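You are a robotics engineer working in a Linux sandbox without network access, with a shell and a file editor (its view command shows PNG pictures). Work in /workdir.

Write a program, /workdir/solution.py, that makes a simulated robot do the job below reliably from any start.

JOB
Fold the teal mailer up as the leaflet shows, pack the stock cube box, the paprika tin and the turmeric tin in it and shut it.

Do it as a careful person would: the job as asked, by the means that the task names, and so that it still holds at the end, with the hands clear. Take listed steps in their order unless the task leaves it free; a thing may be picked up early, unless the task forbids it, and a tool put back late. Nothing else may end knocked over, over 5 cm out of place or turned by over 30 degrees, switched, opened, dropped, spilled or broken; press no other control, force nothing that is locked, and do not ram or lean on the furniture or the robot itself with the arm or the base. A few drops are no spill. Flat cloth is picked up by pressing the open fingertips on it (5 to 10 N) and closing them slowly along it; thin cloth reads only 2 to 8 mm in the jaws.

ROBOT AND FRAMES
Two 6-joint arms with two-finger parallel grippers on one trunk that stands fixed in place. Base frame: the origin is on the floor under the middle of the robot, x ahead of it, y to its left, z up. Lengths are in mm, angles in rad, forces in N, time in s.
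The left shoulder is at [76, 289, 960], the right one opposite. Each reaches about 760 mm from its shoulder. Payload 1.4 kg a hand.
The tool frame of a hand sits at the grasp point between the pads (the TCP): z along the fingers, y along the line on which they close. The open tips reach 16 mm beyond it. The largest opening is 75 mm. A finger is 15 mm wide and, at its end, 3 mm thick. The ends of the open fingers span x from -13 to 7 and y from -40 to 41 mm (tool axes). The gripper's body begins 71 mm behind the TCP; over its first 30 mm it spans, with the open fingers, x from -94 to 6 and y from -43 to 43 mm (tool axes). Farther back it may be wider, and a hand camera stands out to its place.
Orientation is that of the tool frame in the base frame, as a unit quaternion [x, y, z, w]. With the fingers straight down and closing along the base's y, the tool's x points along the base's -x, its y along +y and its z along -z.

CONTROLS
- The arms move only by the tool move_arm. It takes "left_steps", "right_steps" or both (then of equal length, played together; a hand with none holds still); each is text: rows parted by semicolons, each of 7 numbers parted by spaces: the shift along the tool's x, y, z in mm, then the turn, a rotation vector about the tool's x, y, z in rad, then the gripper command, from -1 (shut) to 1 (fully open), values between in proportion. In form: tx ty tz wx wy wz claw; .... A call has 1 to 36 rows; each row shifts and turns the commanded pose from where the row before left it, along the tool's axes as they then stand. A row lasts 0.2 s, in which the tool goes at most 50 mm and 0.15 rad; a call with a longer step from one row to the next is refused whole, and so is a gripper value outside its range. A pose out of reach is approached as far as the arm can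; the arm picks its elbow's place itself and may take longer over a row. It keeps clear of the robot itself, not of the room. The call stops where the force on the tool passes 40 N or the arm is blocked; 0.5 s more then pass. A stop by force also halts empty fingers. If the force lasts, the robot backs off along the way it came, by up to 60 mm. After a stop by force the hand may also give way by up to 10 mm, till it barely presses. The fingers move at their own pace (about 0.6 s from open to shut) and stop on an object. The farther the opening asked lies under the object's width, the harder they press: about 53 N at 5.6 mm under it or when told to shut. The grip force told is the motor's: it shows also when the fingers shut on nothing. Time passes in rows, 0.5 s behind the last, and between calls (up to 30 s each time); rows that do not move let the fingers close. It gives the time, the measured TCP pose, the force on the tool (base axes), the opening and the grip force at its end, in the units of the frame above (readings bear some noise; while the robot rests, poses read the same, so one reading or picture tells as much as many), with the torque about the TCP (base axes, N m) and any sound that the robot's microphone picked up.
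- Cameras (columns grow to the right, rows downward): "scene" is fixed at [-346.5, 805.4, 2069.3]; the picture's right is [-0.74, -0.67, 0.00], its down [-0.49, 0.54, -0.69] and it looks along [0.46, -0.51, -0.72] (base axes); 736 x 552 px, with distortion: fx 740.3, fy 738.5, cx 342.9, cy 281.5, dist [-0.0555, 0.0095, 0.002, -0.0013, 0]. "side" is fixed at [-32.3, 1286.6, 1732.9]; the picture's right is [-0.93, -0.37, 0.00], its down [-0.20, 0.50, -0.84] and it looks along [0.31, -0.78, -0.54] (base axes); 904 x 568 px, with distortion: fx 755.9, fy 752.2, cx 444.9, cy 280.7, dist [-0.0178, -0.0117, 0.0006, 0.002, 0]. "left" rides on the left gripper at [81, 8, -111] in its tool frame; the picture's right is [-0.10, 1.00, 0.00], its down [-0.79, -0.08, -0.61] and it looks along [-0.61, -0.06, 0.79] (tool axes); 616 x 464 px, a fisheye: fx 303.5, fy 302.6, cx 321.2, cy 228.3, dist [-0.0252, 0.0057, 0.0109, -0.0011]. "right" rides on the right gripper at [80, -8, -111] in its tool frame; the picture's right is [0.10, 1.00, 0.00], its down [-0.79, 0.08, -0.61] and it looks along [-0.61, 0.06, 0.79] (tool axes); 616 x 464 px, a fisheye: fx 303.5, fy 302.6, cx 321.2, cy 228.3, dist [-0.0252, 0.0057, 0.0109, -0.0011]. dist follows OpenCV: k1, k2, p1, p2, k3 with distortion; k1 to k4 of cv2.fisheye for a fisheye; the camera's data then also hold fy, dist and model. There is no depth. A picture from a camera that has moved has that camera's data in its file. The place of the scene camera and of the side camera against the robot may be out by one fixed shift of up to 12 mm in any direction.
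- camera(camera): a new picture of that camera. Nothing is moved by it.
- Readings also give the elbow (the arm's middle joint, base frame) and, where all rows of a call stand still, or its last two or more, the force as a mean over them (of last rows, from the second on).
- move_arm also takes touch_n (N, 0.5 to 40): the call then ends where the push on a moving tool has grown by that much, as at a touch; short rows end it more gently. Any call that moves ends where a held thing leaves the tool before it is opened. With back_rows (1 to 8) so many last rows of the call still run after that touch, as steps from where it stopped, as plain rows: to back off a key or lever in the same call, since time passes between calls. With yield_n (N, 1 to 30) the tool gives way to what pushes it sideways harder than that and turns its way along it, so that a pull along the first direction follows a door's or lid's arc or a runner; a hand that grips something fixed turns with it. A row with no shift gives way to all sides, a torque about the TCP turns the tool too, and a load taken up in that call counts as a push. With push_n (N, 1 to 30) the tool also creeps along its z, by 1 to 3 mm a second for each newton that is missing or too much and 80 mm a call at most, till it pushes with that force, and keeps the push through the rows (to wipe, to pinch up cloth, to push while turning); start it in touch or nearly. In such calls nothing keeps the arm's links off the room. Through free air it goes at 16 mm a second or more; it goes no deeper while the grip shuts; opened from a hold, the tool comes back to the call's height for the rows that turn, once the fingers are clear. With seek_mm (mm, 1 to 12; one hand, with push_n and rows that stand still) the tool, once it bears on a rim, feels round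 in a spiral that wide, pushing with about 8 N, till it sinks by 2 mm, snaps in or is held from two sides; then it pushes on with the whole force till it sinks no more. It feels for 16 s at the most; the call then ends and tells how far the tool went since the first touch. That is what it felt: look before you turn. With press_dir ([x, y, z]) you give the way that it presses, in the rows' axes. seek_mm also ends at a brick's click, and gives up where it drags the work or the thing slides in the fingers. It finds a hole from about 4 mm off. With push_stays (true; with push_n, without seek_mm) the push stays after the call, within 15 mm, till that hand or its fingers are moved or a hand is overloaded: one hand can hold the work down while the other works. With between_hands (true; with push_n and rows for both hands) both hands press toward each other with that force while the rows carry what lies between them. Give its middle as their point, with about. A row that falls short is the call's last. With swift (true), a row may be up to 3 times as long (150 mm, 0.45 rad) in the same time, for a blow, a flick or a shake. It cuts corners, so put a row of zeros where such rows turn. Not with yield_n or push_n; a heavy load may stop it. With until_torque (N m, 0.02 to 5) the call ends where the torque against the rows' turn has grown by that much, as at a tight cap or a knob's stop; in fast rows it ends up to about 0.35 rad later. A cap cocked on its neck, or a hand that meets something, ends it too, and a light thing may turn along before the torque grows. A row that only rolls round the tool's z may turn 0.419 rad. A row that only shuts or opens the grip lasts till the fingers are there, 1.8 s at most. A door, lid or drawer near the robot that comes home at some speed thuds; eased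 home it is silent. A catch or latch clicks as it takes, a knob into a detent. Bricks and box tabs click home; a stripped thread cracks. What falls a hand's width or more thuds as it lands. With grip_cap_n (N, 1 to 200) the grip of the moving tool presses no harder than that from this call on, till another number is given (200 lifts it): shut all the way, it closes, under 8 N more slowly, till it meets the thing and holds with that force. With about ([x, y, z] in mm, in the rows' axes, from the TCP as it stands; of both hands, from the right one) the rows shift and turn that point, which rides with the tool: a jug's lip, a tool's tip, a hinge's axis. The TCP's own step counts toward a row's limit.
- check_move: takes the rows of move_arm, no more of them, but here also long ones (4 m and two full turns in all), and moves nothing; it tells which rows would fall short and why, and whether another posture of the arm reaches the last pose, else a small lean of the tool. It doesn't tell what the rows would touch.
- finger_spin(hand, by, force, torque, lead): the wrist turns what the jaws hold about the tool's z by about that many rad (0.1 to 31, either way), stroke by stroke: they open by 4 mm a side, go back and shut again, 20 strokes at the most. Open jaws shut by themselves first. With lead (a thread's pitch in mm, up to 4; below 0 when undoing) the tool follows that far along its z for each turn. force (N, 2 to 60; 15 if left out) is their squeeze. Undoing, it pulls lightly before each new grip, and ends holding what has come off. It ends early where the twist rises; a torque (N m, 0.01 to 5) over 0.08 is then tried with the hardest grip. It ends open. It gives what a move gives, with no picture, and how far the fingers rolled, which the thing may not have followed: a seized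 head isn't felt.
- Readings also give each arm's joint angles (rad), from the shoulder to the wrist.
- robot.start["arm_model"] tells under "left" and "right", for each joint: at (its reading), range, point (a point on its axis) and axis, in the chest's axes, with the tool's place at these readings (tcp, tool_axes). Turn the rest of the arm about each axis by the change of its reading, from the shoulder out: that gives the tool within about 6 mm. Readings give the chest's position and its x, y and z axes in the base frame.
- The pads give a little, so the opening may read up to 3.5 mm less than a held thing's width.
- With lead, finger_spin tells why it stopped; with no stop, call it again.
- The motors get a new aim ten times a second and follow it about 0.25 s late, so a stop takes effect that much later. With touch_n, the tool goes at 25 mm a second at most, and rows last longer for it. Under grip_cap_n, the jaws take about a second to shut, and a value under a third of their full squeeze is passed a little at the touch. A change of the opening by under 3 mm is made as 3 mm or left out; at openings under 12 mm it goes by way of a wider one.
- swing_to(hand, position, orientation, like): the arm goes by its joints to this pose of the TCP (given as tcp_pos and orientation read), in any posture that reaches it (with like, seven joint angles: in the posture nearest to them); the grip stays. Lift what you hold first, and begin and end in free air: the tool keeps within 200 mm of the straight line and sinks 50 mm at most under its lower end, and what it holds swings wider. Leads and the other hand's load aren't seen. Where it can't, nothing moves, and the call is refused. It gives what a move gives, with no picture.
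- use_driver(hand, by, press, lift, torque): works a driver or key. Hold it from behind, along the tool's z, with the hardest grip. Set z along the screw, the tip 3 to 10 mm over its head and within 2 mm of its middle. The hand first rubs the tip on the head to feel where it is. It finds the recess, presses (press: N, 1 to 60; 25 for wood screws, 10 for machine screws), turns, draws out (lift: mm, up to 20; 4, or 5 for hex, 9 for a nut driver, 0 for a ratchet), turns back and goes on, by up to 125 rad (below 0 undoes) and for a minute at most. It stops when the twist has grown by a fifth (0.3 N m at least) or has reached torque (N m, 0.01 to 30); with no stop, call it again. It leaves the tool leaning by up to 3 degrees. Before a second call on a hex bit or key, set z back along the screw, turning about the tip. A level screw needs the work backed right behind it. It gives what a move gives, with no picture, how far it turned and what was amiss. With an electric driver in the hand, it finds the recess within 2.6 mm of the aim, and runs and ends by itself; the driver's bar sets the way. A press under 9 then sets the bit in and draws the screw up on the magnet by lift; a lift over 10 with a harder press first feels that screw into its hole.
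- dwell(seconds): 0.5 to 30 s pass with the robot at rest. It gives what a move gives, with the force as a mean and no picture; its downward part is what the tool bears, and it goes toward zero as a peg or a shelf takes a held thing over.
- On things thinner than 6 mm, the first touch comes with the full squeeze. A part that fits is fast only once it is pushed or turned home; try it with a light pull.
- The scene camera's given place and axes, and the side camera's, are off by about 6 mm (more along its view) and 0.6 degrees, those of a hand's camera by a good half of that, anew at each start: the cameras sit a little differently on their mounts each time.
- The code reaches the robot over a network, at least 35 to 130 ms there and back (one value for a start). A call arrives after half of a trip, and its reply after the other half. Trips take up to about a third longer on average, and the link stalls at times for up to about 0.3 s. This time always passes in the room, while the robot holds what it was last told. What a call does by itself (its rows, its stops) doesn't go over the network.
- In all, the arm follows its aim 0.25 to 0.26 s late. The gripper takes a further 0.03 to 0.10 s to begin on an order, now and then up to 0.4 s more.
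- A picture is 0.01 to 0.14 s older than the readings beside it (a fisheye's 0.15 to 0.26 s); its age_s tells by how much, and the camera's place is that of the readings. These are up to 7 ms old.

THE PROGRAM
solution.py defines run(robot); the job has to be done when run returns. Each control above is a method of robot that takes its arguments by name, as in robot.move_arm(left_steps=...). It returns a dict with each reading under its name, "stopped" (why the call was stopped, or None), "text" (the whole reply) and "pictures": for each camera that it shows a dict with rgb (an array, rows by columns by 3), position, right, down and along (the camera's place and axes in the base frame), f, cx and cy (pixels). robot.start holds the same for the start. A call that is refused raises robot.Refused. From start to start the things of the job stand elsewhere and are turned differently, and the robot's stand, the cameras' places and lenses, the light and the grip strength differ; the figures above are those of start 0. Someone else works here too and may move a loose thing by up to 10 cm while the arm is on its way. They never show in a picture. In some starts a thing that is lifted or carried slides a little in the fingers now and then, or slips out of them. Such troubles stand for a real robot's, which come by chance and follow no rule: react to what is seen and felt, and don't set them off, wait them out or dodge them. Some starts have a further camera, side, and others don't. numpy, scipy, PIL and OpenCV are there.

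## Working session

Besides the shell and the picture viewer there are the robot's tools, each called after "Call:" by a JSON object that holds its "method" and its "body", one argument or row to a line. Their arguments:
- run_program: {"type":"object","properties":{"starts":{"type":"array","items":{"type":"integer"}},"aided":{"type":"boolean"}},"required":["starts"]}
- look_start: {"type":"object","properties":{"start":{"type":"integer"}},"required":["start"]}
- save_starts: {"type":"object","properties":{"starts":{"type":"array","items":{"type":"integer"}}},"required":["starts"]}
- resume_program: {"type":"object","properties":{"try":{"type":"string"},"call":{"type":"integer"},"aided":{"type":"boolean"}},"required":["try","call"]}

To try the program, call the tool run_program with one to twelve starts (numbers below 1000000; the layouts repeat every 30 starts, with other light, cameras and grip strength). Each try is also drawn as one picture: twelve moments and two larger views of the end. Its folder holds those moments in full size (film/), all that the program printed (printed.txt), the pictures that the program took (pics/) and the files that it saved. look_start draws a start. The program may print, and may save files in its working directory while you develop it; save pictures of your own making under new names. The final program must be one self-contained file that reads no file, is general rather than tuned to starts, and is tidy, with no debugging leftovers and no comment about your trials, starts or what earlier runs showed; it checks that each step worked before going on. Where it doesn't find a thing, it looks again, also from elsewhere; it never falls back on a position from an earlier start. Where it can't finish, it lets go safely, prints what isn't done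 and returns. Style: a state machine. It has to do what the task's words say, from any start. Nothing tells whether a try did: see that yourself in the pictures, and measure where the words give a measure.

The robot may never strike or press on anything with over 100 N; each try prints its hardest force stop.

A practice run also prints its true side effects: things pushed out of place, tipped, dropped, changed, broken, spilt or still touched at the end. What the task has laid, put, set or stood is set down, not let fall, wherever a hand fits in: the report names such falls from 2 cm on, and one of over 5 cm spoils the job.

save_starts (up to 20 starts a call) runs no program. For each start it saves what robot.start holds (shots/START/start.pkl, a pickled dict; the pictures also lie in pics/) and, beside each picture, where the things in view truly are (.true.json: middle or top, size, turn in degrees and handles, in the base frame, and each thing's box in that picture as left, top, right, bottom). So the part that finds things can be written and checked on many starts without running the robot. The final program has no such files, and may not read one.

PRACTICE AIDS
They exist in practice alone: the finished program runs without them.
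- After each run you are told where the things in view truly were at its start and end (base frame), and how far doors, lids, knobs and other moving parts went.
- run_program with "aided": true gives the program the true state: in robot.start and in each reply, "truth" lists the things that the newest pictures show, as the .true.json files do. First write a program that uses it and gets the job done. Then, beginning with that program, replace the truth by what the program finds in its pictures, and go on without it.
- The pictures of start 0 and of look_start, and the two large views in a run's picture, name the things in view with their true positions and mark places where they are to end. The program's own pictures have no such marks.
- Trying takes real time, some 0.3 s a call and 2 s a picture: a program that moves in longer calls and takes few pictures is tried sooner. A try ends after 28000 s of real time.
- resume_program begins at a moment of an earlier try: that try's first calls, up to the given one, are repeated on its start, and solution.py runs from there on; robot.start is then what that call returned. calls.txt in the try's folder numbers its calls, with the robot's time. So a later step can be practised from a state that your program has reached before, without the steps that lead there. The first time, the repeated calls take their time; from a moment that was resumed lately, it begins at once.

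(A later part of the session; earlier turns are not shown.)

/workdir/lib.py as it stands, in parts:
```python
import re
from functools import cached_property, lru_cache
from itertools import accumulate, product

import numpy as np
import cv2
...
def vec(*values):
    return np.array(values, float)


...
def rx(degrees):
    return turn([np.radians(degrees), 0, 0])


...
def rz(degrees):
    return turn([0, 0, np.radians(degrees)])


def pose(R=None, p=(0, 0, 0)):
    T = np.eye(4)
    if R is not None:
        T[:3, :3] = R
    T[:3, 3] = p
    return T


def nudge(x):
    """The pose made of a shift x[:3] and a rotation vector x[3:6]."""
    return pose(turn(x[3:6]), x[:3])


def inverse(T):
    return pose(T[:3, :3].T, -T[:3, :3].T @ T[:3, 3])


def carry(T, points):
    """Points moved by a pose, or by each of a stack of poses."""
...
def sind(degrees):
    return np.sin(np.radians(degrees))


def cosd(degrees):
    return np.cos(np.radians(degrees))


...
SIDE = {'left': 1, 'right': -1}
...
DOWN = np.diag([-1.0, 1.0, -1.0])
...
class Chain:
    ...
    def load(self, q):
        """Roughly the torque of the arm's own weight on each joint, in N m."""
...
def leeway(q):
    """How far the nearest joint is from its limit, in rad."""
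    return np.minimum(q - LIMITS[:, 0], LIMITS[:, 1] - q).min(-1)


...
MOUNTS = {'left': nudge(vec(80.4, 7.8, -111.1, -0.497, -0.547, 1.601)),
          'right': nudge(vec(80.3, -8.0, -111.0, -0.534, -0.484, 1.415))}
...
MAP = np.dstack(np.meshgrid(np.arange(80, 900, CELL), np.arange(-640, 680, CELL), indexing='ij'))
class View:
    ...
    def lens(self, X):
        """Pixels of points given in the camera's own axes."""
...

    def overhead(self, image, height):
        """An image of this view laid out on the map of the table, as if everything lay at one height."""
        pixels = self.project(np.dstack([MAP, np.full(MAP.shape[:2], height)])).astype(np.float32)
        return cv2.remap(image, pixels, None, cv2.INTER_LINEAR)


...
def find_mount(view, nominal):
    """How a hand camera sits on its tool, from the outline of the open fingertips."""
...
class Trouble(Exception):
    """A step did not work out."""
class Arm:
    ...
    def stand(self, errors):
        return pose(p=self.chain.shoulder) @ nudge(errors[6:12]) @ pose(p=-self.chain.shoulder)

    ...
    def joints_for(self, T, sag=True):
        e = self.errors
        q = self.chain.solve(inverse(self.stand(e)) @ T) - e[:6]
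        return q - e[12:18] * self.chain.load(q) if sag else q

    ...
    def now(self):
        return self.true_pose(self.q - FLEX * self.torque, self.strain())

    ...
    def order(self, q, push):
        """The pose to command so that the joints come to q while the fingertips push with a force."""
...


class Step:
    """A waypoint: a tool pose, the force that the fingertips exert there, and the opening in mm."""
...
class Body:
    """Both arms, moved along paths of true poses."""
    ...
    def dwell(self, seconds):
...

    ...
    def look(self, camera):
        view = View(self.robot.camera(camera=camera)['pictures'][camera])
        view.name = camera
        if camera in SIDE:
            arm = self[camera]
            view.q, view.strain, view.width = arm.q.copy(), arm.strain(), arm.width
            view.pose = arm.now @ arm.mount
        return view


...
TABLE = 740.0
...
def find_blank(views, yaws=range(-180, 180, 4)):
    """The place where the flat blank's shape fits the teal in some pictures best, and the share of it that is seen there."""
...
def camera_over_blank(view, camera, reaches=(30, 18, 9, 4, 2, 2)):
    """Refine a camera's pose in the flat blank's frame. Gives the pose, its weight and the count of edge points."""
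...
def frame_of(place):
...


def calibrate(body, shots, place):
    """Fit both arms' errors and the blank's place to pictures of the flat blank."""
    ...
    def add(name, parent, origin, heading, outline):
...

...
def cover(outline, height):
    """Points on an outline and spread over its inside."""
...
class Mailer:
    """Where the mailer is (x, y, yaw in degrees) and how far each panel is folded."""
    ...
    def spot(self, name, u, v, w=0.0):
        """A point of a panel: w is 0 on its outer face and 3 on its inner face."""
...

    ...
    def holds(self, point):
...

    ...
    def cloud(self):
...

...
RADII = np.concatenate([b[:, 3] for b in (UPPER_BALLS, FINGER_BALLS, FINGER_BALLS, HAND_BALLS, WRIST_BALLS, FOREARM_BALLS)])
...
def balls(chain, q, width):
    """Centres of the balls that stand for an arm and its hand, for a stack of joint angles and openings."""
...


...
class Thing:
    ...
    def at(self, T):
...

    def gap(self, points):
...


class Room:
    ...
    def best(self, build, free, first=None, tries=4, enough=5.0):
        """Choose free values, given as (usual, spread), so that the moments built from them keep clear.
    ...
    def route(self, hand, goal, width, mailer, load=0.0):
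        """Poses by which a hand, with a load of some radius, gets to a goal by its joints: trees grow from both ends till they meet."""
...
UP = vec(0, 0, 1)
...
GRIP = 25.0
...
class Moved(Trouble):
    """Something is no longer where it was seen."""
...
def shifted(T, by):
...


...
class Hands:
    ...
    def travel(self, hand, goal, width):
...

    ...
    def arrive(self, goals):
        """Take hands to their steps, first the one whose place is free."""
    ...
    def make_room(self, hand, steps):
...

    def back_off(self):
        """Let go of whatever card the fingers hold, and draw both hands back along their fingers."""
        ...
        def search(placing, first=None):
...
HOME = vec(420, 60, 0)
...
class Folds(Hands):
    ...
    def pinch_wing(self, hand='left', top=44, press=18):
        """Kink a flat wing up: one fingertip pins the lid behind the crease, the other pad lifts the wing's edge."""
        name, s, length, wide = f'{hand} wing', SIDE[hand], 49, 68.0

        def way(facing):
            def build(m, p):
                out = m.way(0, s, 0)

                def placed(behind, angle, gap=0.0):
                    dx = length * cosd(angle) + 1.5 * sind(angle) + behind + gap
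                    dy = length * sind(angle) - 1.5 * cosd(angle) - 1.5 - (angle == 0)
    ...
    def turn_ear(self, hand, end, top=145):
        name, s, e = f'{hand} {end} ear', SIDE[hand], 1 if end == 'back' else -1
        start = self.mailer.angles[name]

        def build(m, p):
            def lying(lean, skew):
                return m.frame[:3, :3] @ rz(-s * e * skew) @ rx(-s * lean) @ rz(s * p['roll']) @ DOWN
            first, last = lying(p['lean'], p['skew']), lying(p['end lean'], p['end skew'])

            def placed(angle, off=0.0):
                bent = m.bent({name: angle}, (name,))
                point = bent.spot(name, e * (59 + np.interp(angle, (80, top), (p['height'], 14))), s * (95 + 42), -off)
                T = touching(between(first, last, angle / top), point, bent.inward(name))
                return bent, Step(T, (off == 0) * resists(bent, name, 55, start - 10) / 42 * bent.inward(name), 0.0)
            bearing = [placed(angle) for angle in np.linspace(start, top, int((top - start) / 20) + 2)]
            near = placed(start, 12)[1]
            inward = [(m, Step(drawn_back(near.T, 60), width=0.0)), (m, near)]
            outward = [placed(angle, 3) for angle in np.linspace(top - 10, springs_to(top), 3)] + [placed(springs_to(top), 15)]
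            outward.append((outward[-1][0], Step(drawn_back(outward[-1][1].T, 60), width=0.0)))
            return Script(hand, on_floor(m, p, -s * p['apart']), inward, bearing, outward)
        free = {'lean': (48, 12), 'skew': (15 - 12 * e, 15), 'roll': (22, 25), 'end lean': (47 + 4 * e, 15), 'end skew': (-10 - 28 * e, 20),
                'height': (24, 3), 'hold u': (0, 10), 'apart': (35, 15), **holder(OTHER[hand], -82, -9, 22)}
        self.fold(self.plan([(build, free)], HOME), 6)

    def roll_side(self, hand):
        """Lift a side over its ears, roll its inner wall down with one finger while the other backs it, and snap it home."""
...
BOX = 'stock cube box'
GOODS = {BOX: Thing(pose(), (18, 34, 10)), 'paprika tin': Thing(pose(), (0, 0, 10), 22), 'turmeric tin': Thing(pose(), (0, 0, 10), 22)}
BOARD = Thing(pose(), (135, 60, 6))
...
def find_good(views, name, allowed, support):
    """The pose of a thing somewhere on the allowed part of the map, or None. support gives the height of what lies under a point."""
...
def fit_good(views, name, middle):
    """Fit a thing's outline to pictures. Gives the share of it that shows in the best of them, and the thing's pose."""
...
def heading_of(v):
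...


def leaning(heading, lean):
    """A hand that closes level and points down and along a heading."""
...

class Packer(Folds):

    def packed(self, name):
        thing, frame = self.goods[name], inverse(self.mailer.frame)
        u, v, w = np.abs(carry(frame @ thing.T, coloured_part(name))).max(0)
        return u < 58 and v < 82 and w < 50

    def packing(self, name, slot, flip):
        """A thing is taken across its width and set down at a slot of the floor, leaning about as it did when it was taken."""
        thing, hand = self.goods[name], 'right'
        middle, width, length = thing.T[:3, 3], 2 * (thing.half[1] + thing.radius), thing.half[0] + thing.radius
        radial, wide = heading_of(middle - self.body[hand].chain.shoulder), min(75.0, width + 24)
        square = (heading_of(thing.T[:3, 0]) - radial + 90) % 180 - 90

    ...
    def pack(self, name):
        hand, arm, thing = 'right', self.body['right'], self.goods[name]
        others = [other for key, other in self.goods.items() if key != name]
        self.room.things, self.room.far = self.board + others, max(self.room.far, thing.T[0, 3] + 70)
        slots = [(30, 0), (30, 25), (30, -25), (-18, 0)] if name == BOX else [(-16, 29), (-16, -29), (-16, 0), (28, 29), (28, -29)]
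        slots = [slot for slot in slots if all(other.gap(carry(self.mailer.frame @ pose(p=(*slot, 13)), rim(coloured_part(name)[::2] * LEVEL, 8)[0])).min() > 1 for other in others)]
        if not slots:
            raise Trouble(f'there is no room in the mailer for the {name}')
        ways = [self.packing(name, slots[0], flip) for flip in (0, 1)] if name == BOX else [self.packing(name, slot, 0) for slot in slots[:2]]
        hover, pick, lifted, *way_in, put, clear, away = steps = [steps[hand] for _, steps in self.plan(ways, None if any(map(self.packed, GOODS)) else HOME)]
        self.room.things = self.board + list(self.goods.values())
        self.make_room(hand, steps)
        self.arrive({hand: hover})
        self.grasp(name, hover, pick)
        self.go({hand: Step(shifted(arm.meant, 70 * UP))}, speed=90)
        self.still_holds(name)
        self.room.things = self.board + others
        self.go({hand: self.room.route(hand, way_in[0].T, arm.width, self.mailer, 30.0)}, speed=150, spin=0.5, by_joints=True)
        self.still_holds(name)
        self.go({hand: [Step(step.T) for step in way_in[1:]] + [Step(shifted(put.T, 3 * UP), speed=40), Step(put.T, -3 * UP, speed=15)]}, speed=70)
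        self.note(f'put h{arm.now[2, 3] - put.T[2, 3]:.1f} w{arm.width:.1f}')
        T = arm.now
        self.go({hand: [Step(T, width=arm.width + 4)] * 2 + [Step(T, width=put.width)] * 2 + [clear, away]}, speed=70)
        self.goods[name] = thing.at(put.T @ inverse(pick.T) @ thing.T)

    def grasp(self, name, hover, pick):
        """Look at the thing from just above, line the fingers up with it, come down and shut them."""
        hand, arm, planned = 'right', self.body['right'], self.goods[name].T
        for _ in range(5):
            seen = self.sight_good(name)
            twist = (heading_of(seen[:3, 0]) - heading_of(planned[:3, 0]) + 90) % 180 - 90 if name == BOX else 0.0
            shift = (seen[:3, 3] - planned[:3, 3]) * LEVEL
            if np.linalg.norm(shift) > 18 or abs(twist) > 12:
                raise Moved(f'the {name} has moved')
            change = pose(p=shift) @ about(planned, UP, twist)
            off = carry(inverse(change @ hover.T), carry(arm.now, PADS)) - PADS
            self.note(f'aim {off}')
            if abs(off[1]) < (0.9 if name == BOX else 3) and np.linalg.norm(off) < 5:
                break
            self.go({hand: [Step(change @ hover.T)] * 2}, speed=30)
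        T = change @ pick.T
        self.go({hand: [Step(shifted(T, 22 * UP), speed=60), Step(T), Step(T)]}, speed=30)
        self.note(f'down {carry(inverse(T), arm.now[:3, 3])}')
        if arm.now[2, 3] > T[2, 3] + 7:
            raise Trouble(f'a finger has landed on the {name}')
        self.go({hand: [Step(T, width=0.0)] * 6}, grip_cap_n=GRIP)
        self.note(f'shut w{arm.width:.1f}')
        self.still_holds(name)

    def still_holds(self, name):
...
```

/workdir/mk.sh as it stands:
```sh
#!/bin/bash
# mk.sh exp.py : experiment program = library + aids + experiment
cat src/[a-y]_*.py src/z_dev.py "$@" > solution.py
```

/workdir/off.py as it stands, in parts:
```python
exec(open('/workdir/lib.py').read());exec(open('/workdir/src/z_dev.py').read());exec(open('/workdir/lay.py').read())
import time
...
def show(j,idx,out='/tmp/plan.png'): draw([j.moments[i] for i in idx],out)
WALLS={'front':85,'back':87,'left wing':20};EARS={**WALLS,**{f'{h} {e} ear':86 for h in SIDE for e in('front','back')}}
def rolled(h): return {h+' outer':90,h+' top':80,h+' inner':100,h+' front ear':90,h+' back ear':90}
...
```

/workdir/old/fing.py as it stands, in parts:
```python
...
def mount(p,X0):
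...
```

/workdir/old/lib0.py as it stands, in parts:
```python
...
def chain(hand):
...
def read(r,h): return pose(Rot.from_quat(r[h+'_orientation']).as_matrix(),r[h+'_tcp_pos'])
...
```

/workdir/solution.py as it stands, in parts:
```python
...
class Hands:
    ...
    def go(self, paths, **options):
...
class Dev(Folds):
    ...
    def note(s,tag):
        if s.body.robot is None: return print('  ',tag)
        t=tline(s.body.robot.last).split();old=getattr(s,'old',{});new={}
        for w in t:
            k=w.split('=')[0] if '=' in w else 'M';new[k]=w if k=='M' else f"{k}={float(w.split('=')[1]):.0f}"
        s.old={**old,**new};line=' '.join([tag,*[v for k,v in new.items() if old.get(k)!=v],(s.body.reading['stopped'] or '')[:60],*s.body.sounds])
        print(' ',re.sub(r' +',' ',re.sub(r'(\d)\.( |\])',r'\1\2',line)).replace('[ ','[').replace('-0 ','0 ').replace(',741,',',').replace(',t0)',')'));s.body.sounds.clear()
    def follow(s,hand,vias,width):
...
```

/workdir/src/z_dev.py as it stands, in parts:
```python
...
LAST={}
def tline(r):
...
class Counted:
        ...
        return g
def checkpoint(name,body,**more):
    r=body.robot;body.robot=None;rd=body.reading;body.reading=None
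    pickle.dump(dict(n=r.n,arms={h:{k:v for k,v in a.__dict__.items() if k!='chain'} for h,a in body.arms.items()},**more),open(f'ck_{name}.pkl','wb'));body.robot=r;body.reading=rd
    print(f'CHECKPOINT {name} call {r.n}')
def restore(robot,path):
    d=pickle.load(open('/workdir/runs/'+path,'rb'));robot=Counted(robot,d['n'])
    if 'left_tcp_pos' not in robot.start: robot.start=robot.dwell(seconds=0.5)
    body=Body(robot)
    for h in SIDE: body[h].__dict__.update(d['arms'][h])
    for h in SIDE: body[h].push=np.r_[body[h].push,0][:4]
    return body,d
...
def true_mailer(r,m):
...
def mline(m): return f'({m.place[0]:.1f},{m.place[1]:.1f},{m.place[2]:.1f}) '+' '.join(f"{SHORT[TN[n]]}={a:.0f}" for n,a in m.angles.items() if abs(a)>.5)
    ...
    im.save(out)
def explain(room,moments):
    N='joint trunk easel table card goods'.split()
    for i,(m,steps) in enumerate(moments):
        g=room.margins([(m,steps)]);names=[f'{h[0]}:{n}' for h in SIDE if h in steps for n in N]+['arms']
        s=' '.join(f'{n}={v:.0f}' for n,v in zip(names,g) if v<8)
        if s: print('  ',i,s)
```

```bash
cd /workdir; cat > src/l_look.py <<'E'


# ---------------------------------------------------------------- looking

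def lookout(hand, target, heading, elevation, distance):
    """The step in which a hand's camera has a target in plain view above the fingertips."""
    camera = target - distance * rz(heading) @ vec(cosd(elevation), 0, -sind(elevation))
    return Step(pose(leaning(heading, 76 - elevation), camera) @ pose(p=-MOUNTS[hand][:3, 3]), width=75.0)


class Looker(Packer):
    """Finds the mailer and the goods, and keeps track of them."""

    def __init__(self, body):
        super().__init__(body)
        self.fixed = {name: None for name in ('scene', 'side') if name in body.robot.start['pictures']}
        self.goods, self.board, self.last_seen = {}, [], None

    def view(self, camera):
        view = self.body.look(camera)
        if self.fixed.get(camera) is not None:
            view.pose = self.fixed[camera]
        for hand, arm in self.body.arms.items():
            centres = carry(arm.stand(arm.errors), balls(arm.chain, (arm.q + arm.errors[:6])[None], np.array([arm.width]))[0])
            if hand != camera:
                view.hide(centres, RADII + 6)
        return view

    def park(self):
        self.go({hand: [Step(pose(DOWN, (270, 400 * s, 950)), width=75.0)] for hand, s in SIDE.items()}, speed=200, by_joints=True)

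    def locate_blank(self):
        """The blank's rough place from the fixed cameras, or else from the hands' cameras."""
        views = [self.view(name) for name in self.fixed]
        place, share = find_blank(views)
        for hand, s in SIDE.items():
            if share < 0.8:
                self.go({hand: lookout(hand, vec(460, 100 * s, TABLE), -35 * s, 55, 450)}, speed=200, by_joints=True)
                views.append(self.view(hand))
                self.park()
                place, share = find_blank(views)
        if share < 0.8:
            raise Trouble('the flat mailer is nowhere to be seen')
        return place, views

    def study_blank(self, hand, place):
        """Pictures of the blank from many attitudes of a hand, each with the camera's pose over the blank. They also show the camera's mount."""
        arm, s, rng, middle = self.body[hand], SIDE[hand], np.random.default_rng(1), vec(*place[:2], TABLE)
        poses = [lookout(hand, middle + 60 * UP, heading * s, 55, 400).T for heading in (-60, -35)]
        poses += [pose(leaning(rng.uniform(-70, 70) + 10 - 20 * s, rng.uniform(-15, 40)) @ rx(rng.uniform(-25, 25)),
                       middle + rng.uniform((-60, -120, 70), (90, 120, 130))) for _ in range(200)]
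        poses = [T for T in poses if leeway(arm.joints_for(T)) > 0.12][:10]
        shots, mounts = [], []
        while poses:
            T = poses.pop(np.argmin([np.abs(arm.joints_for(T) - arm.q).max() for T in poses]))
            self.go({hand: [T, T]}, speed=200, spin=0.7, by_joints=True)
            view = self.view(hand)
            seen = find_blank([view], place[2] + np.arange(-9, 10, 3))[0]
            camera, weight, count = camera_over_blank(view, inverse(frame_of(seen)) @ view.pose)
            shots += [(view, camera, weight)] * (count > 60)
            mounts.append(find_mount(view, MOUNTS[hand]))
        mounts = [mount for mount in mounts if mount is not None]
        if len(shots) < 6 or not mounts:
            raise Trouble(f'the {hand} camera sees too little of the mailer')
        arm.mount = MOUNTS[hand] @ nudge(np.median(mounts, 0))
        self.park()
        return shots

    def survey(self):
        """The flat blank is the ruler by which both arms and all cameras are set right."""
        self.park()
        place, _ = self.locate_blank()
        shots = self.study_blank('left', place) + self.study_blank('right', place)
        after, views = self.locate_blank()
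        if np.linalg.norm(after - place) > 9:
            raise Moved('the mailer has moved')
        place, misfit = calibrate(self.body, shots, place)
        self.note(f'calibrated {place} {misfit:.2f} {len(shots)}')
        for view in views[:len(self.fixed)]:
            camera, _, count = camera_over_blank(view, inverse(frame_of(find_blank([view], [place[2]])[0])) @ view.pose)
            if count > 120:
                self.fixed[view.name] = frame_of(place) @ camera
        self.mailer = self.last_seen = Mailer(place)
        self.room.edge, self.room.far = self.mailer.cloud[:, 0].min() + 10, max(self.mailer.cloud[:, 0].max() + 10, 650)
        self.search_goods(GOODS)
        self.board = [BOARD.at(pose(self.goods[BOX].T[:3, :3], self.goods['paprika tin'].T[:3, 3] - 16 * UP))]
        self.room.things = self.board + list(self.goods.values())

    def support(self, spot):
        """The height of what lies under a point of the map."""
        point = vec(*spot, TABLE + 6)
        return TABLE + (3 if self.mailer.holds(point) else 12 if not self.board or self.board[0].gap(point) < 0 else 0)

    def trusted(self):
        return [self.view(name) for name, camera in self.fixed.items() if camera is not None]

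    def track_good(self, name, views):
        """Find a thing where it was, or else anywhere in reach. Tells whether it was seen."""
        share, T = fit_good(views, name, self.goods[name].T[:3, 3]) if name in self.goods else (0, None)
        if share < 0.5:
            reach = np.linalg.norm(MAP - self.body['right'].chain.shoulder[:2], axis=2) < 760
            T = find_good(views, name, reach & (MAP[..., 0] > self.room.edge - 60), self.support)
        if T is not None:
            self.goods[name] = GOODS[name].at(T)
            self.room.things = self.board + list(self.goods.values())
        return T is not None

    def search_goods(self, names):
        """Look for things with the right hand's camera from one place after another till all are found."""
        names, shoulder = list(names), self.body['right'].chain.shoulder
        targets = [self.goods[name].T[:3, 3] for name in names if name in self.goods][:1]
        for target in targets + [vec(x, y, TABLE) for x, y in ((480, -200), (420, 40), (420, -380), (600, -60))]:
            if names:
                step = lookout('right', target, heading_of(target - shoulder), 58, 360)
                try:
                    self.make_room('right', [step])
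                    self.travel('right', step.T, step.width)
                except Blocked:
                    continue
                views = [self.view('right')] + self.trusted()
                names = [name for name in names if not self.track_good(name, views)]
        if names:
            raise Trouble(f'the {names[0]} is nowhere to be seen')

    def sight_good(self, name):
        if not self.track_good(name, [self.view('right')]):
            raise Moved(f'the {name} is not under the hand')
        return self.goods[name].T

    def inspect(self):
        """Look at the mailer with both hands from its front corners, and at the goods."""
        m = self.mailer
        target = m.spot('floor', 25, 0, 25 + 55 * sind(m.angles['back']) * cosd(m.angles['lid']))

        def build(p):
            return [(m, {hand: lookout(hand, target, 0.5 * m.place[2] - s * p[hand], p['elevation'], p['distance']) for hand, s in SIDE.items()})]
        free = {'left': (48, 10), 'right': (48, 10), 'elevation': (54, 4), 'distance': (400, 30)}
        self.arrive(build(self.room.best(build, free)[2])[0][1])
        views = [self.view(hand) for hand in SIDE] + self.trusted()
        self.perceive(views)
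        return [name for name in GOODS if not self.track_good(name, views)]

    def perceive(self, views):
        self.mailer = self.judge(views)
        motion = self.mailer.frame @ inverse(self.last_seen.frame)
        self.goods = {name: thing.at(motion @ thing.T) if self.last_seen.holds(thing.T[:3, 3]) else thing for name, thing in self.goods.items()}
        self.last_seen = self.mailer

    def confirm(self, hands):
        """Make sure that the mailer still lies where the hands have come for it."""
        expected = self.mailer
        self.perceive([self.view(hand) for hand in hands] + self.trusted()[:1])
        if np.abs(self.mailer.place - expected.place).max() > 6:
            raise Moved('the mailer has moved')
        self.mailer = self.last_seen = expected
E
cat > src/m_job.py <<'E'


# ---------------------------------------------------------------- the job

class State(Enum):
    SURVEY, INSPECT, WORK, SHIFT, RECOVER, GIVE_UP, END = range(7)


class Job(Looker):
    """A state machine: look, do the leaflet's first step that is not done yet, and look again."""

    def __init__(self, robot):
        super().__init__(Body(robot))
        self.tries, self.shifts, self.mishaps = Counter(), Counter(), 0
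        self.latched, self.better_place = set(), None
        self.step, self.action, self.trouble = 'find the mailer and the goods', None, None

    def leaflet(self):
        """The steps that are still to do, in their order."""
        a = self.mailer.angles

        def short(name, step, angle):
            return a[name] < angle - 3 * self.tries[step]
        if not self.latched:
            if a['back'] < 18 and a['left wing'] < 10:
                yield 'lift the left wing', self.pinch_wing
            if short('back', 'raise the back wall', 83):
                yield 'raise the back wall', self.raise_back
            if a['front'] < 16:
                yield 'crease the front wall', partial(self.kink, 'front', 60)
            if short('front', 'raise the front wall', 83):
                yield 'raise the front wall', self.press_front
        for hand, end in product(SIDE, ('back', 'front')):
            if hand not in self.latched and a[f'{hand} outer'] < 45 and short(f'{hand} {end} ear', f'turn the {hand} {end} ear in', 76):
                yield f'turn the {hand} {end} ear in', partial(self.turn_ear, hand, end)
        for hand in ('right', 'left'):
            if hand not in self.latched:
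                if a[f'{hand} wing'] > 8:
                    yield f'flatten the {hand} wing', partial(self.twist, [hand], f'{hand} wing', -22)
                if a[f'{hand} outer'] < 6:
                    yield f'crease the {hand} side', partial(self.kink, f'{hand} outer', 27)
                yield f'roll the {hand} side in', partial(self.latch, hand)
        if a['lid'] < 35:
            if a['flap'] < 50:
                yield 'fold the flap', partial(self.twist, list(SIDE), 'flap', 118, -30)
            for hand in ('right', 'left'):
                if short(f'{hand} wing', f'fold the {hand} wing', 94):
                    yield f'fold the {hand} wing', partial(self.crimp_wing, hand)
            for name in sorted(GOODS, key=lambda name: np.linalg.norm(self.goods[name].T[:3, 3] - self.body['right'].chain.shoulder)):
                if not self.packed(name):
                    yield f'pack the {name}', partial(self.pack, name)
        if a['lid'] < 64:
            yield 'tuck the flap in', self.tuck
        if a['lid'] < 86:
            yield 'press the lid shut', self.press_lid

    def latch(self, hand):
        if self.roll_side(hand):
            self.latched.add(hand)

    def on_survey(self):
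        self.survey()
        return State.INSPECT

    def on_inspect(self):
        unseen = self.inspect()
        for name in unseen:
            if self.step == f'pack the {name}':
                self.search_goods([name])
        self.step, self.action = next(self.leaflet(), (None, None))
        return State.END if self.step is None else State.WORK if self.tries[self.step] < 5 else State.GIVE_UP

    def on_work(self):
        self.may_move = self.shifts[self.step] < 2 + self.tries[self.step]
        self.tries[self.step] += 1
        try:
            self.action()
        except Misplaced as misplaced:
            self.tries[self.step] -= 1
            self.better_place = misplaced.args[0]
            return State.SHIFT
        return State.INSPECT

    def on_shift(self):
        self.shifts[self.step] += 1
        (self.drag_to if self.mailer.angles['back'] < 45 else self.carry_to)(self.better_place)
        return State.INSPECT

    def on_recover(self):
        self.mishaps += 1
        if self.mishaps > 25:
            return State.GIVE_UP
        if self.mailer is not None:
            self.put_back()
            self.back_off()
        return State.INSPECT if self.board else State.SURVEY

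    def on_give_up(self):
        print(f'Not done: {self.step}, and all that follows it. Last trouble: {self.trouble or "the step had no effect"}.')
        return State.END

    def run(self, state=State.SURVEY):
        while state is not State.END:
            try:
                state = getattr(self, 'on_' + state.name.lower())()
            except (Trouble, self.body.robot.Refused) as trouble:
                self.note(f'TROUBLE {trouble}')
                self.trouble, state = trouble, State.RECOVER
E
python3 - <<'E'
s=open('src/a_geom.py').read()
s=s.replace("import re\nfrom functools import cached_property, lru_cache\n","import re\nfrom collections import Counter\nfrom enum import Enum\nfrom functools import cached_property, lru_cache, partial\n")
open('src/a_geom.py','w').write(s)
s=open('src/b_cam.py').read()
s=s.replace('''    def overhead(''','''    def hide(self, centres, radii):
        """Mark what some balls cover."""
        local = carry(inverse(self.pose), centres)
        for point, (x, y), radius in zip(local, self.lens(local), radii):
            if point[2] > 0:
                size = self.focal[0] * np.arcsin(min(1.0, radius / np.linalg.norm(point)))
                cv2.circle(self.hidden, (round(x), round(y)), round(size), 1.0, -1)

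    def overhead(''')
open('src/b_cam.py','w').write(s)
s=open('src/j_pack.py').read()
s=s.replace("None if any(map(self.packed, GOODS)) else HOME","HOME")
s=s.replace("""        self.room.things = self.board + others
        self.go({hand: self.room.route(hand, way_in[0].T, arm.width, self.mailer, 30.0)}, speed=150, spin=0.5, by_joints=True)
        self.still_holds(name)
        self.go({hand: [Step(step.T) for step in way_in[1:]] + [Step(shifted(put.T, 3 * UP), speed=40), Step(put.T, -3 * UP, speed=15)]}, speed=70)
        self.note(f'put h{arm.now[2, 3] - put.T[2, 3]:.1f} w{arm.width:.1f}')
        T = arm.now
        self.go({hand: [Step(T, width=arm.width + 4)] * 2 + [Step(T, width=put.width)] * 2 + [clear, away]}, speed=70)
        self.goods[name] = thing.at(put.T @ inverse(pick.T) @ thing.T)
""","""        self.room.things = self.board + others
        self.haul(way_in[0].T)
        self.still_holds(name)
        self.confirm([])
        self.go({hand: [step.T for step in way_in[1:]]}, speed=70)
        self.set_down(put.T)
        self.goods[name] = thing.at(put.T @ inverse(pick.T) @ thing.T)
        self.go({hand: [clear, away]}, speed=70)

    def haul(self, goal):
        self.go({'right': self.room.route('right', goal, self.body['right'].width, self.mailer, 30.0)}, speed=150, spin=0.5, by_joints=True)

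    def set_down(self, T):
        arm = self.body['right']
        self.go({'right': [Step(shifted(T, 3 * UP), speed=40), Step(T, -3 * UP, speed=15)]})
        self.note(f'put h{arm.now[2, 3] - T[2, 3]:.1f} w{arm.width:.1f}')
        self.taken_at = None
        self.go({'right': [Step(arm.now, width=min(75.0, arm.width + more)) for more in (5, 5, 11, 11)]})

    def put_back(self):
        \"\"\"Return a thing that is still in the fingers to where it was taken.\"\"\"
        T, self.taken_at = self.taken_at, None
        if T is not None and self.body['right'].width > 15:
            self.haul(shifted(T, 70 * UP))
            self.set_down(T)
""")
s=s.replace("""        self.go({hand: [Step(T, width=0.0)] * 6}, grip_cap_n=GRIP)
""","""        self.go({hand: [Step(T, width=0.0)] * 6}, grip_cap_n=GRIP)
        self.taken_at = T
""")
s=s.replace("class Packer(Folds):\n","""class Packer(Folds):

    def __init__(self, body):
        super().__init__(body)
        self.goods, self.board, self.taken_at = {}, [], None
""")
open('src/j_pack.py','w').write(s)
s=open('src/l_look.py').read()
s=s.replace("self.goods, self.board, self.last_seen = {}, [], None","self.last_seen = None")
open('src/l_look.py','w').write(s)
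E
cat > x_dev.py <<'E'
import re,time,gzip
def pack_view(v):
    d={k:getattr(v,k) for k in('focal','centre','dist','fisheye','pose','name')};d['png']=cv2.imencode('.png',v.rgb)[1];d['hidden']=cv2.imencode('.png',np.uint8(v.hidden))[1];return d
class Dev(Job):
    aided=True;stop_at=None;record=True
    def __init__(s,robot):
        Job.__init__(s,robot);s.log=open('log.txt','a',1);s.old={};s.n=0;s.t0=time.time();s.seen=[]
    def note(s,tag):
        t=tline(s.body.robot.last).split();old=s.old;new={}
        for w in t:
            k=w.split('=')[0] if '=' in w else 'M';new[k]=w if k=='M' else f"{k}={float(w.split('=')[1]):.0f}"
        s.old={**old,**new};line=' '.join([tag,*[v for k,v in new.items() if old.get(k)!=v],*s.body.sounds])
        print(' ',re.sub(r' +',' ',re.sub(r'(\d)\.( |\])',r'\1\2',line)).replace('[ ','[').replace('-0 ','0 ').replace(',741,',',').replace(',t0)',')'),file=s.log);s.body.sounds.clear()
    def view(s,c):
        v=Job.view(s,c);s.seen.append(s.body.robot.last.get('truth'));s.seen=s.seen[-4:];return v
    def true_state(s,n):
        T={}
        for t in s.seen[-n:]: T.update({x['name']:x for x in t or []})
        return true_mailer({'truth':list(T.values())},s.mailer),T
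    def judge(s,views):
        m,T=s.true_state(len(views));s.n+=1;kind=sys._getframe(2).f_code.co_name
        if s.record: pickle.dump(dict(views=[pack_view(v) for v in views],kind=kind,step=s.step,guess=(s.mailer.place,s.mailer.angles),true=(m.place,m.angles),T=T,goods={k:v.T for k,v in s.goods.items()}),open(f'rec_{s.body.robot.n:04d}.pkl','wb'))
        if kind=='inspect': s.note('SEEN '+mline(m))
        return m
    def on_inspect(s):
        r=Job.on_inspect(s);s.save(f'{s.body.robot.n:04d}')
        print(f'== {s.step} [{s.body.robot.n}] t{s.body.reading.get("time_s",0):.0f} real{time.time()-s.t0:.0f}',file=s.log)
        return State.END if s.stop_at and s.step and re.search(s.stop_at,s.step) else r
    KEEP='fixed goods board taken_at tries shifts mishaps latched step'.split()
    def save(s,name):
        pickle.dump(dict(n=s.body.robot.n,arms={h:{k:v for k,v in a.__dict__.items() if k!='chain'} for h,a in s.body.arms.items()},place=s.mailer.place,angles=s.mailer.angles,
            room=(s.room.edge,s.room.far),last=dict(LAST),keep={k:getattr(s,k) for k in s.KEEP if k not in('goods','board')},goods={k:v.T for k,v in s.goods.items()},board=s.board[0].T),open(f'ck_{name}.pkl','wb'))
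    def report(s):
        print(dict((k,v) for k,v in s.tries.items() if v>1),'shifts',sum(s.shifts.values()),'mishaps',s.mishaps,'end at',s.step,mline(s.mailer) if s.mailer else '')
def resume(robot,path,cls=None):
    d=pickle.load(open('/workdir/runs/'+path,'rb'));robot=Counted(robot,d['n'])
    if 'left_tcp_pos' not in robot.start: robot.start=robot.dwell(seconds=0.5)
    robot.start.setdefault('pictures',{});j=(cls or Dev)(robot);j.__dict__.update(d['keep']);LAST.update(d['last'])
    for h in SIDE: j.body[h].__dict__.update(d['arms'][h])
    j.mailer=j.last_seen=Mailer(d['place'],d['angles']);j.room.edge,j.room.far=d['room'];j.goods={k:GOODS[k].at(T) for k,T in d['goods'].items()};j.board=[BOARD.at(d['board'])];j.room.things=j.board+list(j.goods.values())
    return j
E
python3 - <<'E'
s=open('/workdir/src/z_dev.py').read()
a=s.index('def checkpoint');b=s.index("TN={");s=s[:a]+s[b:]
a=s.index('def explain');s=s[:a]
open('/workdir/src/z_dev.py','w').write(s)
E
cat > e.py <<'E'
def run(robot):
    j=Dev(Counted(robot));j.stop_at='front wall'
    j.run();j.report()
E
./mk.sh x_dev.py e.py; cat src/[a-y]_*.py > lib.py; python3 -m pyflakes solution.py 2>/dev/null | head; python3 -c "import solution"
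```

```text
(no output)
```

Call:
{"method": "run_program", "body": {
  "starts": [0,11],
  "aided": true
}}

```text
start 0: the program ran to its end; ended at 602 s after 310 calls; force stops 0; side effects: none; picture: runs/083_start0/film.png
truly, at the start (base frame, mm): teal mailer middle [433.0, 108.0, 741.0], turned -103.0 degrees; stock cube box middle [597.0, -249.0, 762.0], turned -72.0 degrees; teal mailer inside top [437.0, 107.0, 743.0], turned -103.0 degrees; paprika tin middle [516.0, -275.0, 762.0], turned -72.0 degrees; turmeric tin middle [435.0, -302.0, 762.0], turned -72.0 degrees; teal mailer front wall middle [348.0, 128.0, 741.0], turned to 0.0 degrees (shut 90.0, open 0.0); teal mailer right front ear middle [321.0, 10.0, 741.0], turned to -0.0 degrees (shut 90.0, open 0.0); teal mailer right outer wall middle [404.0, -16.0, 741.0], turned to -0.0 degrees (shut 90.0, open 0.0); teal mailer left front ear middle [377.0, 246.0, 741.0], turned to -0.0 degrees (shut 90.0, open 0.0); teal mailer right wall top middle [396.0, -47.0, 741.0], turned to 0.0 degrees (shut 90.0, open 0.0); teal mailer right inner wall middle [389.0, -78.0, 741.0], turned to 0.0 degrees (shut 90.0, open 0.0); teal mailer left outer wall middle [463.0, 232.0, 741.0], turned to -0.0 degrees (shut 90.0, open 0.0); teal mailer back wall middle [519.0, 88.0, 741.0], turned to -0.0 degrees (shut 90.0, open 0.0); teal mailer right back ear middle [490.0, -30.0, 741.0], turned to 0.0 degrees (shut 90.0, open 0.0); teal mailer left wall top middle [470.0, 264.0, 741.0], turned to 0.0 degrees (shut 90.0, open 0.0); teal mailer left back ear middle [546.0, 206.0, 741.0], turned to 0.0 degrees (shut 90.0, open 0.0)
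truly, at the end (base frame, mm): teal mailer middle [328.0, 0.0, 741.0], turned -48.0 degrees; stock cube box middle [597.0, -249.0, 762.0], turned -72.0 degrees; teal mailer inside top [331.0, 3.0, 743.0], turned -48.0 degrees; paprika tin middle [516.0, -275.0, 762.0], turned -72.0 degrees; turmeric tin middle [435.0, -302.0, 762.0], turned -72.0 degrees; teal mailer tuck flap middle [424.0, 87.0, 927.0], turned to -0.4 degrees (shut 90.0, open 0.0); teal mailer left lid wing middle [326.0, 142.0, 853.0], turned to 20.2 degrees (shut 90.0, open 0.0); teal mailer lid middle [402.0, 67.0, 849.0], turned to -0.0 degrees (shut 90.0, open 0.0); teal mailer right lid wing middle [475.0, -13.0, 851.0], turned to 0.2 degrees (shut 90.0, open 0.0); teal mailer left back ear middle [298.0, 136.0, 767.0], turned to 0.0 degrees (shut 90.0, open 0.0); teal mailer back wall middle [379.0, 46.0, 769.0], turned to 69.2 degrees (shut 90.0, open 0.0); teal mailer left outer wall middle [242.0, 95.0, 742.0], turned to 0.0 degrees (shut 90.0, open 0.0); teal mailer right back ear middle [460.0, -44.0, 767.0], turned to -0.0 degrees (shut 90.0, open 0.0); teal mailer left wall top middle [221.0, 119.0, 742.0], turned to 0.0 degrees (shut 90.0, open 0.0); teal mailer front wall middle [263.0, -59.0, 742.0], turned to 0.3 degrees (shut 90.0, open 0.0); teal mailer right front ear middle [345.0, -148.0, 742.0], turned to 0.3 degrees (shut 90.0, open 0.0)
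truly, parts that move: teal mailer front wall turns from 90 (shut) to 0 (open) degrees: 0 at the start, 0 to 0.3 on the way, 0.3 at the end; teal mailer right front ear turns from 90 (shut) to 0 (open) degrees: -0 at the start, -0 to 0.3 on the way, 0.3 at the end; teal mailer right outer wall turns from 90 (shut) to 0 (open) degrees: -0 at the start, -0 to 0.8 on the way, 0.1 at the end; teal mailer left front ear turns from 90 (shut) to 0 (open) degrees: -0 at the start, -0 to 0.3 on the way, 0.3 at the end; teal mailer right wall top turns from 90 (shut) to 0 (open) degrees: 0 at the start, 0 to 0 on the way, 0 at the end; teal mailer right inner wall turns from 90 (shut) to 0 (open) degrees: 0 at the start, 0 to 0 on the way, -0 at the end; teal mailer left outer wall turns from 90 (shut) to 0 (open) degrees: -0 at the start, -0 to 0.3 on the way, 0 at the end; teal mailer back wall turns from 90 (shut) to 0 (open) degrees: -0 at the start, -0.1 to 133.2 on the way, 69.2 at the end
{'raise the back wall': 5} shifts 3 mishaps 0 end at crease the front wall (328.1,0.2,42.0) B=69 wL=20

start 11: the program ran to its end; ended at 289 s after 164 calls; force stops 0; side effects: none; picture: runs/083_start11/film.png
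truly, at the start (base frame, mm): teal mailer middle [364.0, 84.0, 741.0], turned -96.0 degrees; stock cube box middle [683.0, -249.0, 762.0], turned -71.0 degrees; teal mailer inside top [368.0, 84.0, 743.0], turned -96.0 degrees; paprika tin middle [603.0, -277.0, 762.0], turned -71.0 degrees; turmeric tin middle [523.0, -305.0, 762.0], turned -71.0 degrees; teal mailer front wall middle [277.0, 93.0, 741.0], turned to 0.0 degrees (shut 90.0, open 0.0); teal mailer right front ear middle [265.0, -27.0, 741.0], turned to -0.0 degrees (shut 90.0, open 0.0); teal mailer right outer wall middle [351.0, -43.0, 741.0], turned to -0.0 degrees (shut 90.0, open 0.0); teal mailer right wall top middle [347.0, -75.0, 741.0], turned to 0.0 degrees (shut 90.0, open 0.0); teal mailer right inner wall middle [344.0, -107.0, 741.0], turned to 0.0 degrees (shut 90.0, open 0.0); teal mailer left front ear middle [290.0, 214.0, 741.0], turned to -0.0 degrees (shut 90.0, open 0.0); teal mailer back wall middle [452.0, 75.0, 741.0], turned to -0.0 degrees (shut 90.0, open 0.0); teal mailer right back ear middle [437.0, -45.0, 741.0], turned to 0.0 degrees (shut 90.0, open 0.0); teal mailer left outer wall middle [377.0, 211.0, 741.0], turned to -0.0 degrees (shut 90.0, open 0.0); teal mailer left wall top middle [381.0, 243.0, 741.0], turned to 0.0 degrees (shut 90.0, open 0.0); teal mailer left back ear middle [463.0, 195.0, 741.0], turned to 0.0 degrees (shut 90.0, open 0.0)
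truly, at the end (base frame, mm): teal mailer middle [421.0, 57.0, 741.0], turned -91.0 degrees; stock cube box middle [683.0, -249.0, 762.0], turned -71.0 degrees; teal mailer inside top [425.0, 57.0, 743.0], turned -91.0 degrees; paprika tin middle [603.0, -277.0, 762.0], turned -71.0 degrees; turmeric tin middle [523.0, -305.0, 762.0], turned -71.0 degrees; teal mailer tuck flap middle [466.0, 56.0, 939.0], turned to 0.2 degrees (shut 90.0, open 0.0); teal mailer left lid wing middle [466.0, 163.0, 857.0], turned to 21.1 degrees (shut 90.0, open 0.0); teal mailer right lid wing middle [470.0, -52.0, 858.0], turned to 0.1 degrees (shut 90.0, open 0.0); teal mailer lid middle [472.0, 56.0, 857.0], turned to 0.0 degrees (shut 90.0, open 0.0); teal mailer left back ear middle [493.0, 173.0, 770.0], turned to -29.7 degrees (shut 90.0, open 0.0); teal mailer right front ear middle [331.0, -62.0, 742.0], turned to 0.9 degrees (shut 90.0, open 0.0); teal mailer left front ear middle [337.0, 180.0, 742.0], turned to 0.2 degrees (shut 90.0, open 0.0); teal mailer right back ear middle [489.0, -62.0, 770.0], turned to -31.0 degrees (shut 90.0, open 0.0); teal mailer back wall middle [478.0, 56.0, 771.0], turned to 93.8 degrees (shut 90.0, open 0.0); teal mailer left outer wall middle [423.0, 185.0, 742.0], turned to 0.0 degrees (shut 90.0, open 0.0); teal mailer right outer wall middle [418.0, -70.0, 742.0], turned to 0.0 degrees (shut 90.0, open 0.0)
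truly, parts that move: teal mailer front wall turns from 90 (shut) to 0 (open) degrees: 0 at the start, 0 to 0.4 on the way, 0.3 at the end; teal mailer right front ear turns from 90 (shut) to 0 (open) degrees: -0 at the start, -0 to 1 on the way, 0.9 at the end; teal mailer right outer wall turns from 90 (shut) to 0 (open) degrees: -0 at the start, -0 to 0.5 on the way, 0 at the end; teal mailer right wall top turns from 90 (shut) to 0 (open) degrees: 0 at the start, 0 to 0 on the way, 0 at the end; teal mailer right inner wall turns from 90 (shut) to 0 (open) degrees: 0 at the start, 0 to 0 on the way, 0 at the end; teal mailer left front ear turns from 90 (shut) to 0 (open) degrees: -0 at the start, -0 to 0.2 on the way, 0.2 at the end; teal mailer back wall turns from 90 (shut) to 0 (open) degrees: -0 at the start, -0.1 to 155.6 on the way, 93.8 at the end; teal mailer right back ear turns from 90 (shut) to 0 (open) degrees: 0 at the start, -57.2 to 0 on the way, -31 at the end
SHORT ["right hand out of reach, approached as far as the arm can: row 18 (row 18: the arm would meet the robot's body; short by 22.0 mm and 0.0 rad)"]
SHORT ["right hand out of reach, approached as far as the arm can: row 3 (row 3: the arm would meet the robot's body; short by 22.0 mm and 0.0 rad)"]
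{'raise the back wall': 2} shifts 1 mishaps 2 end at crease the front wall (420.4,57.1,-1.1) B=94 eRF=1 eLB=-30 eRB=-31 wL=21
```

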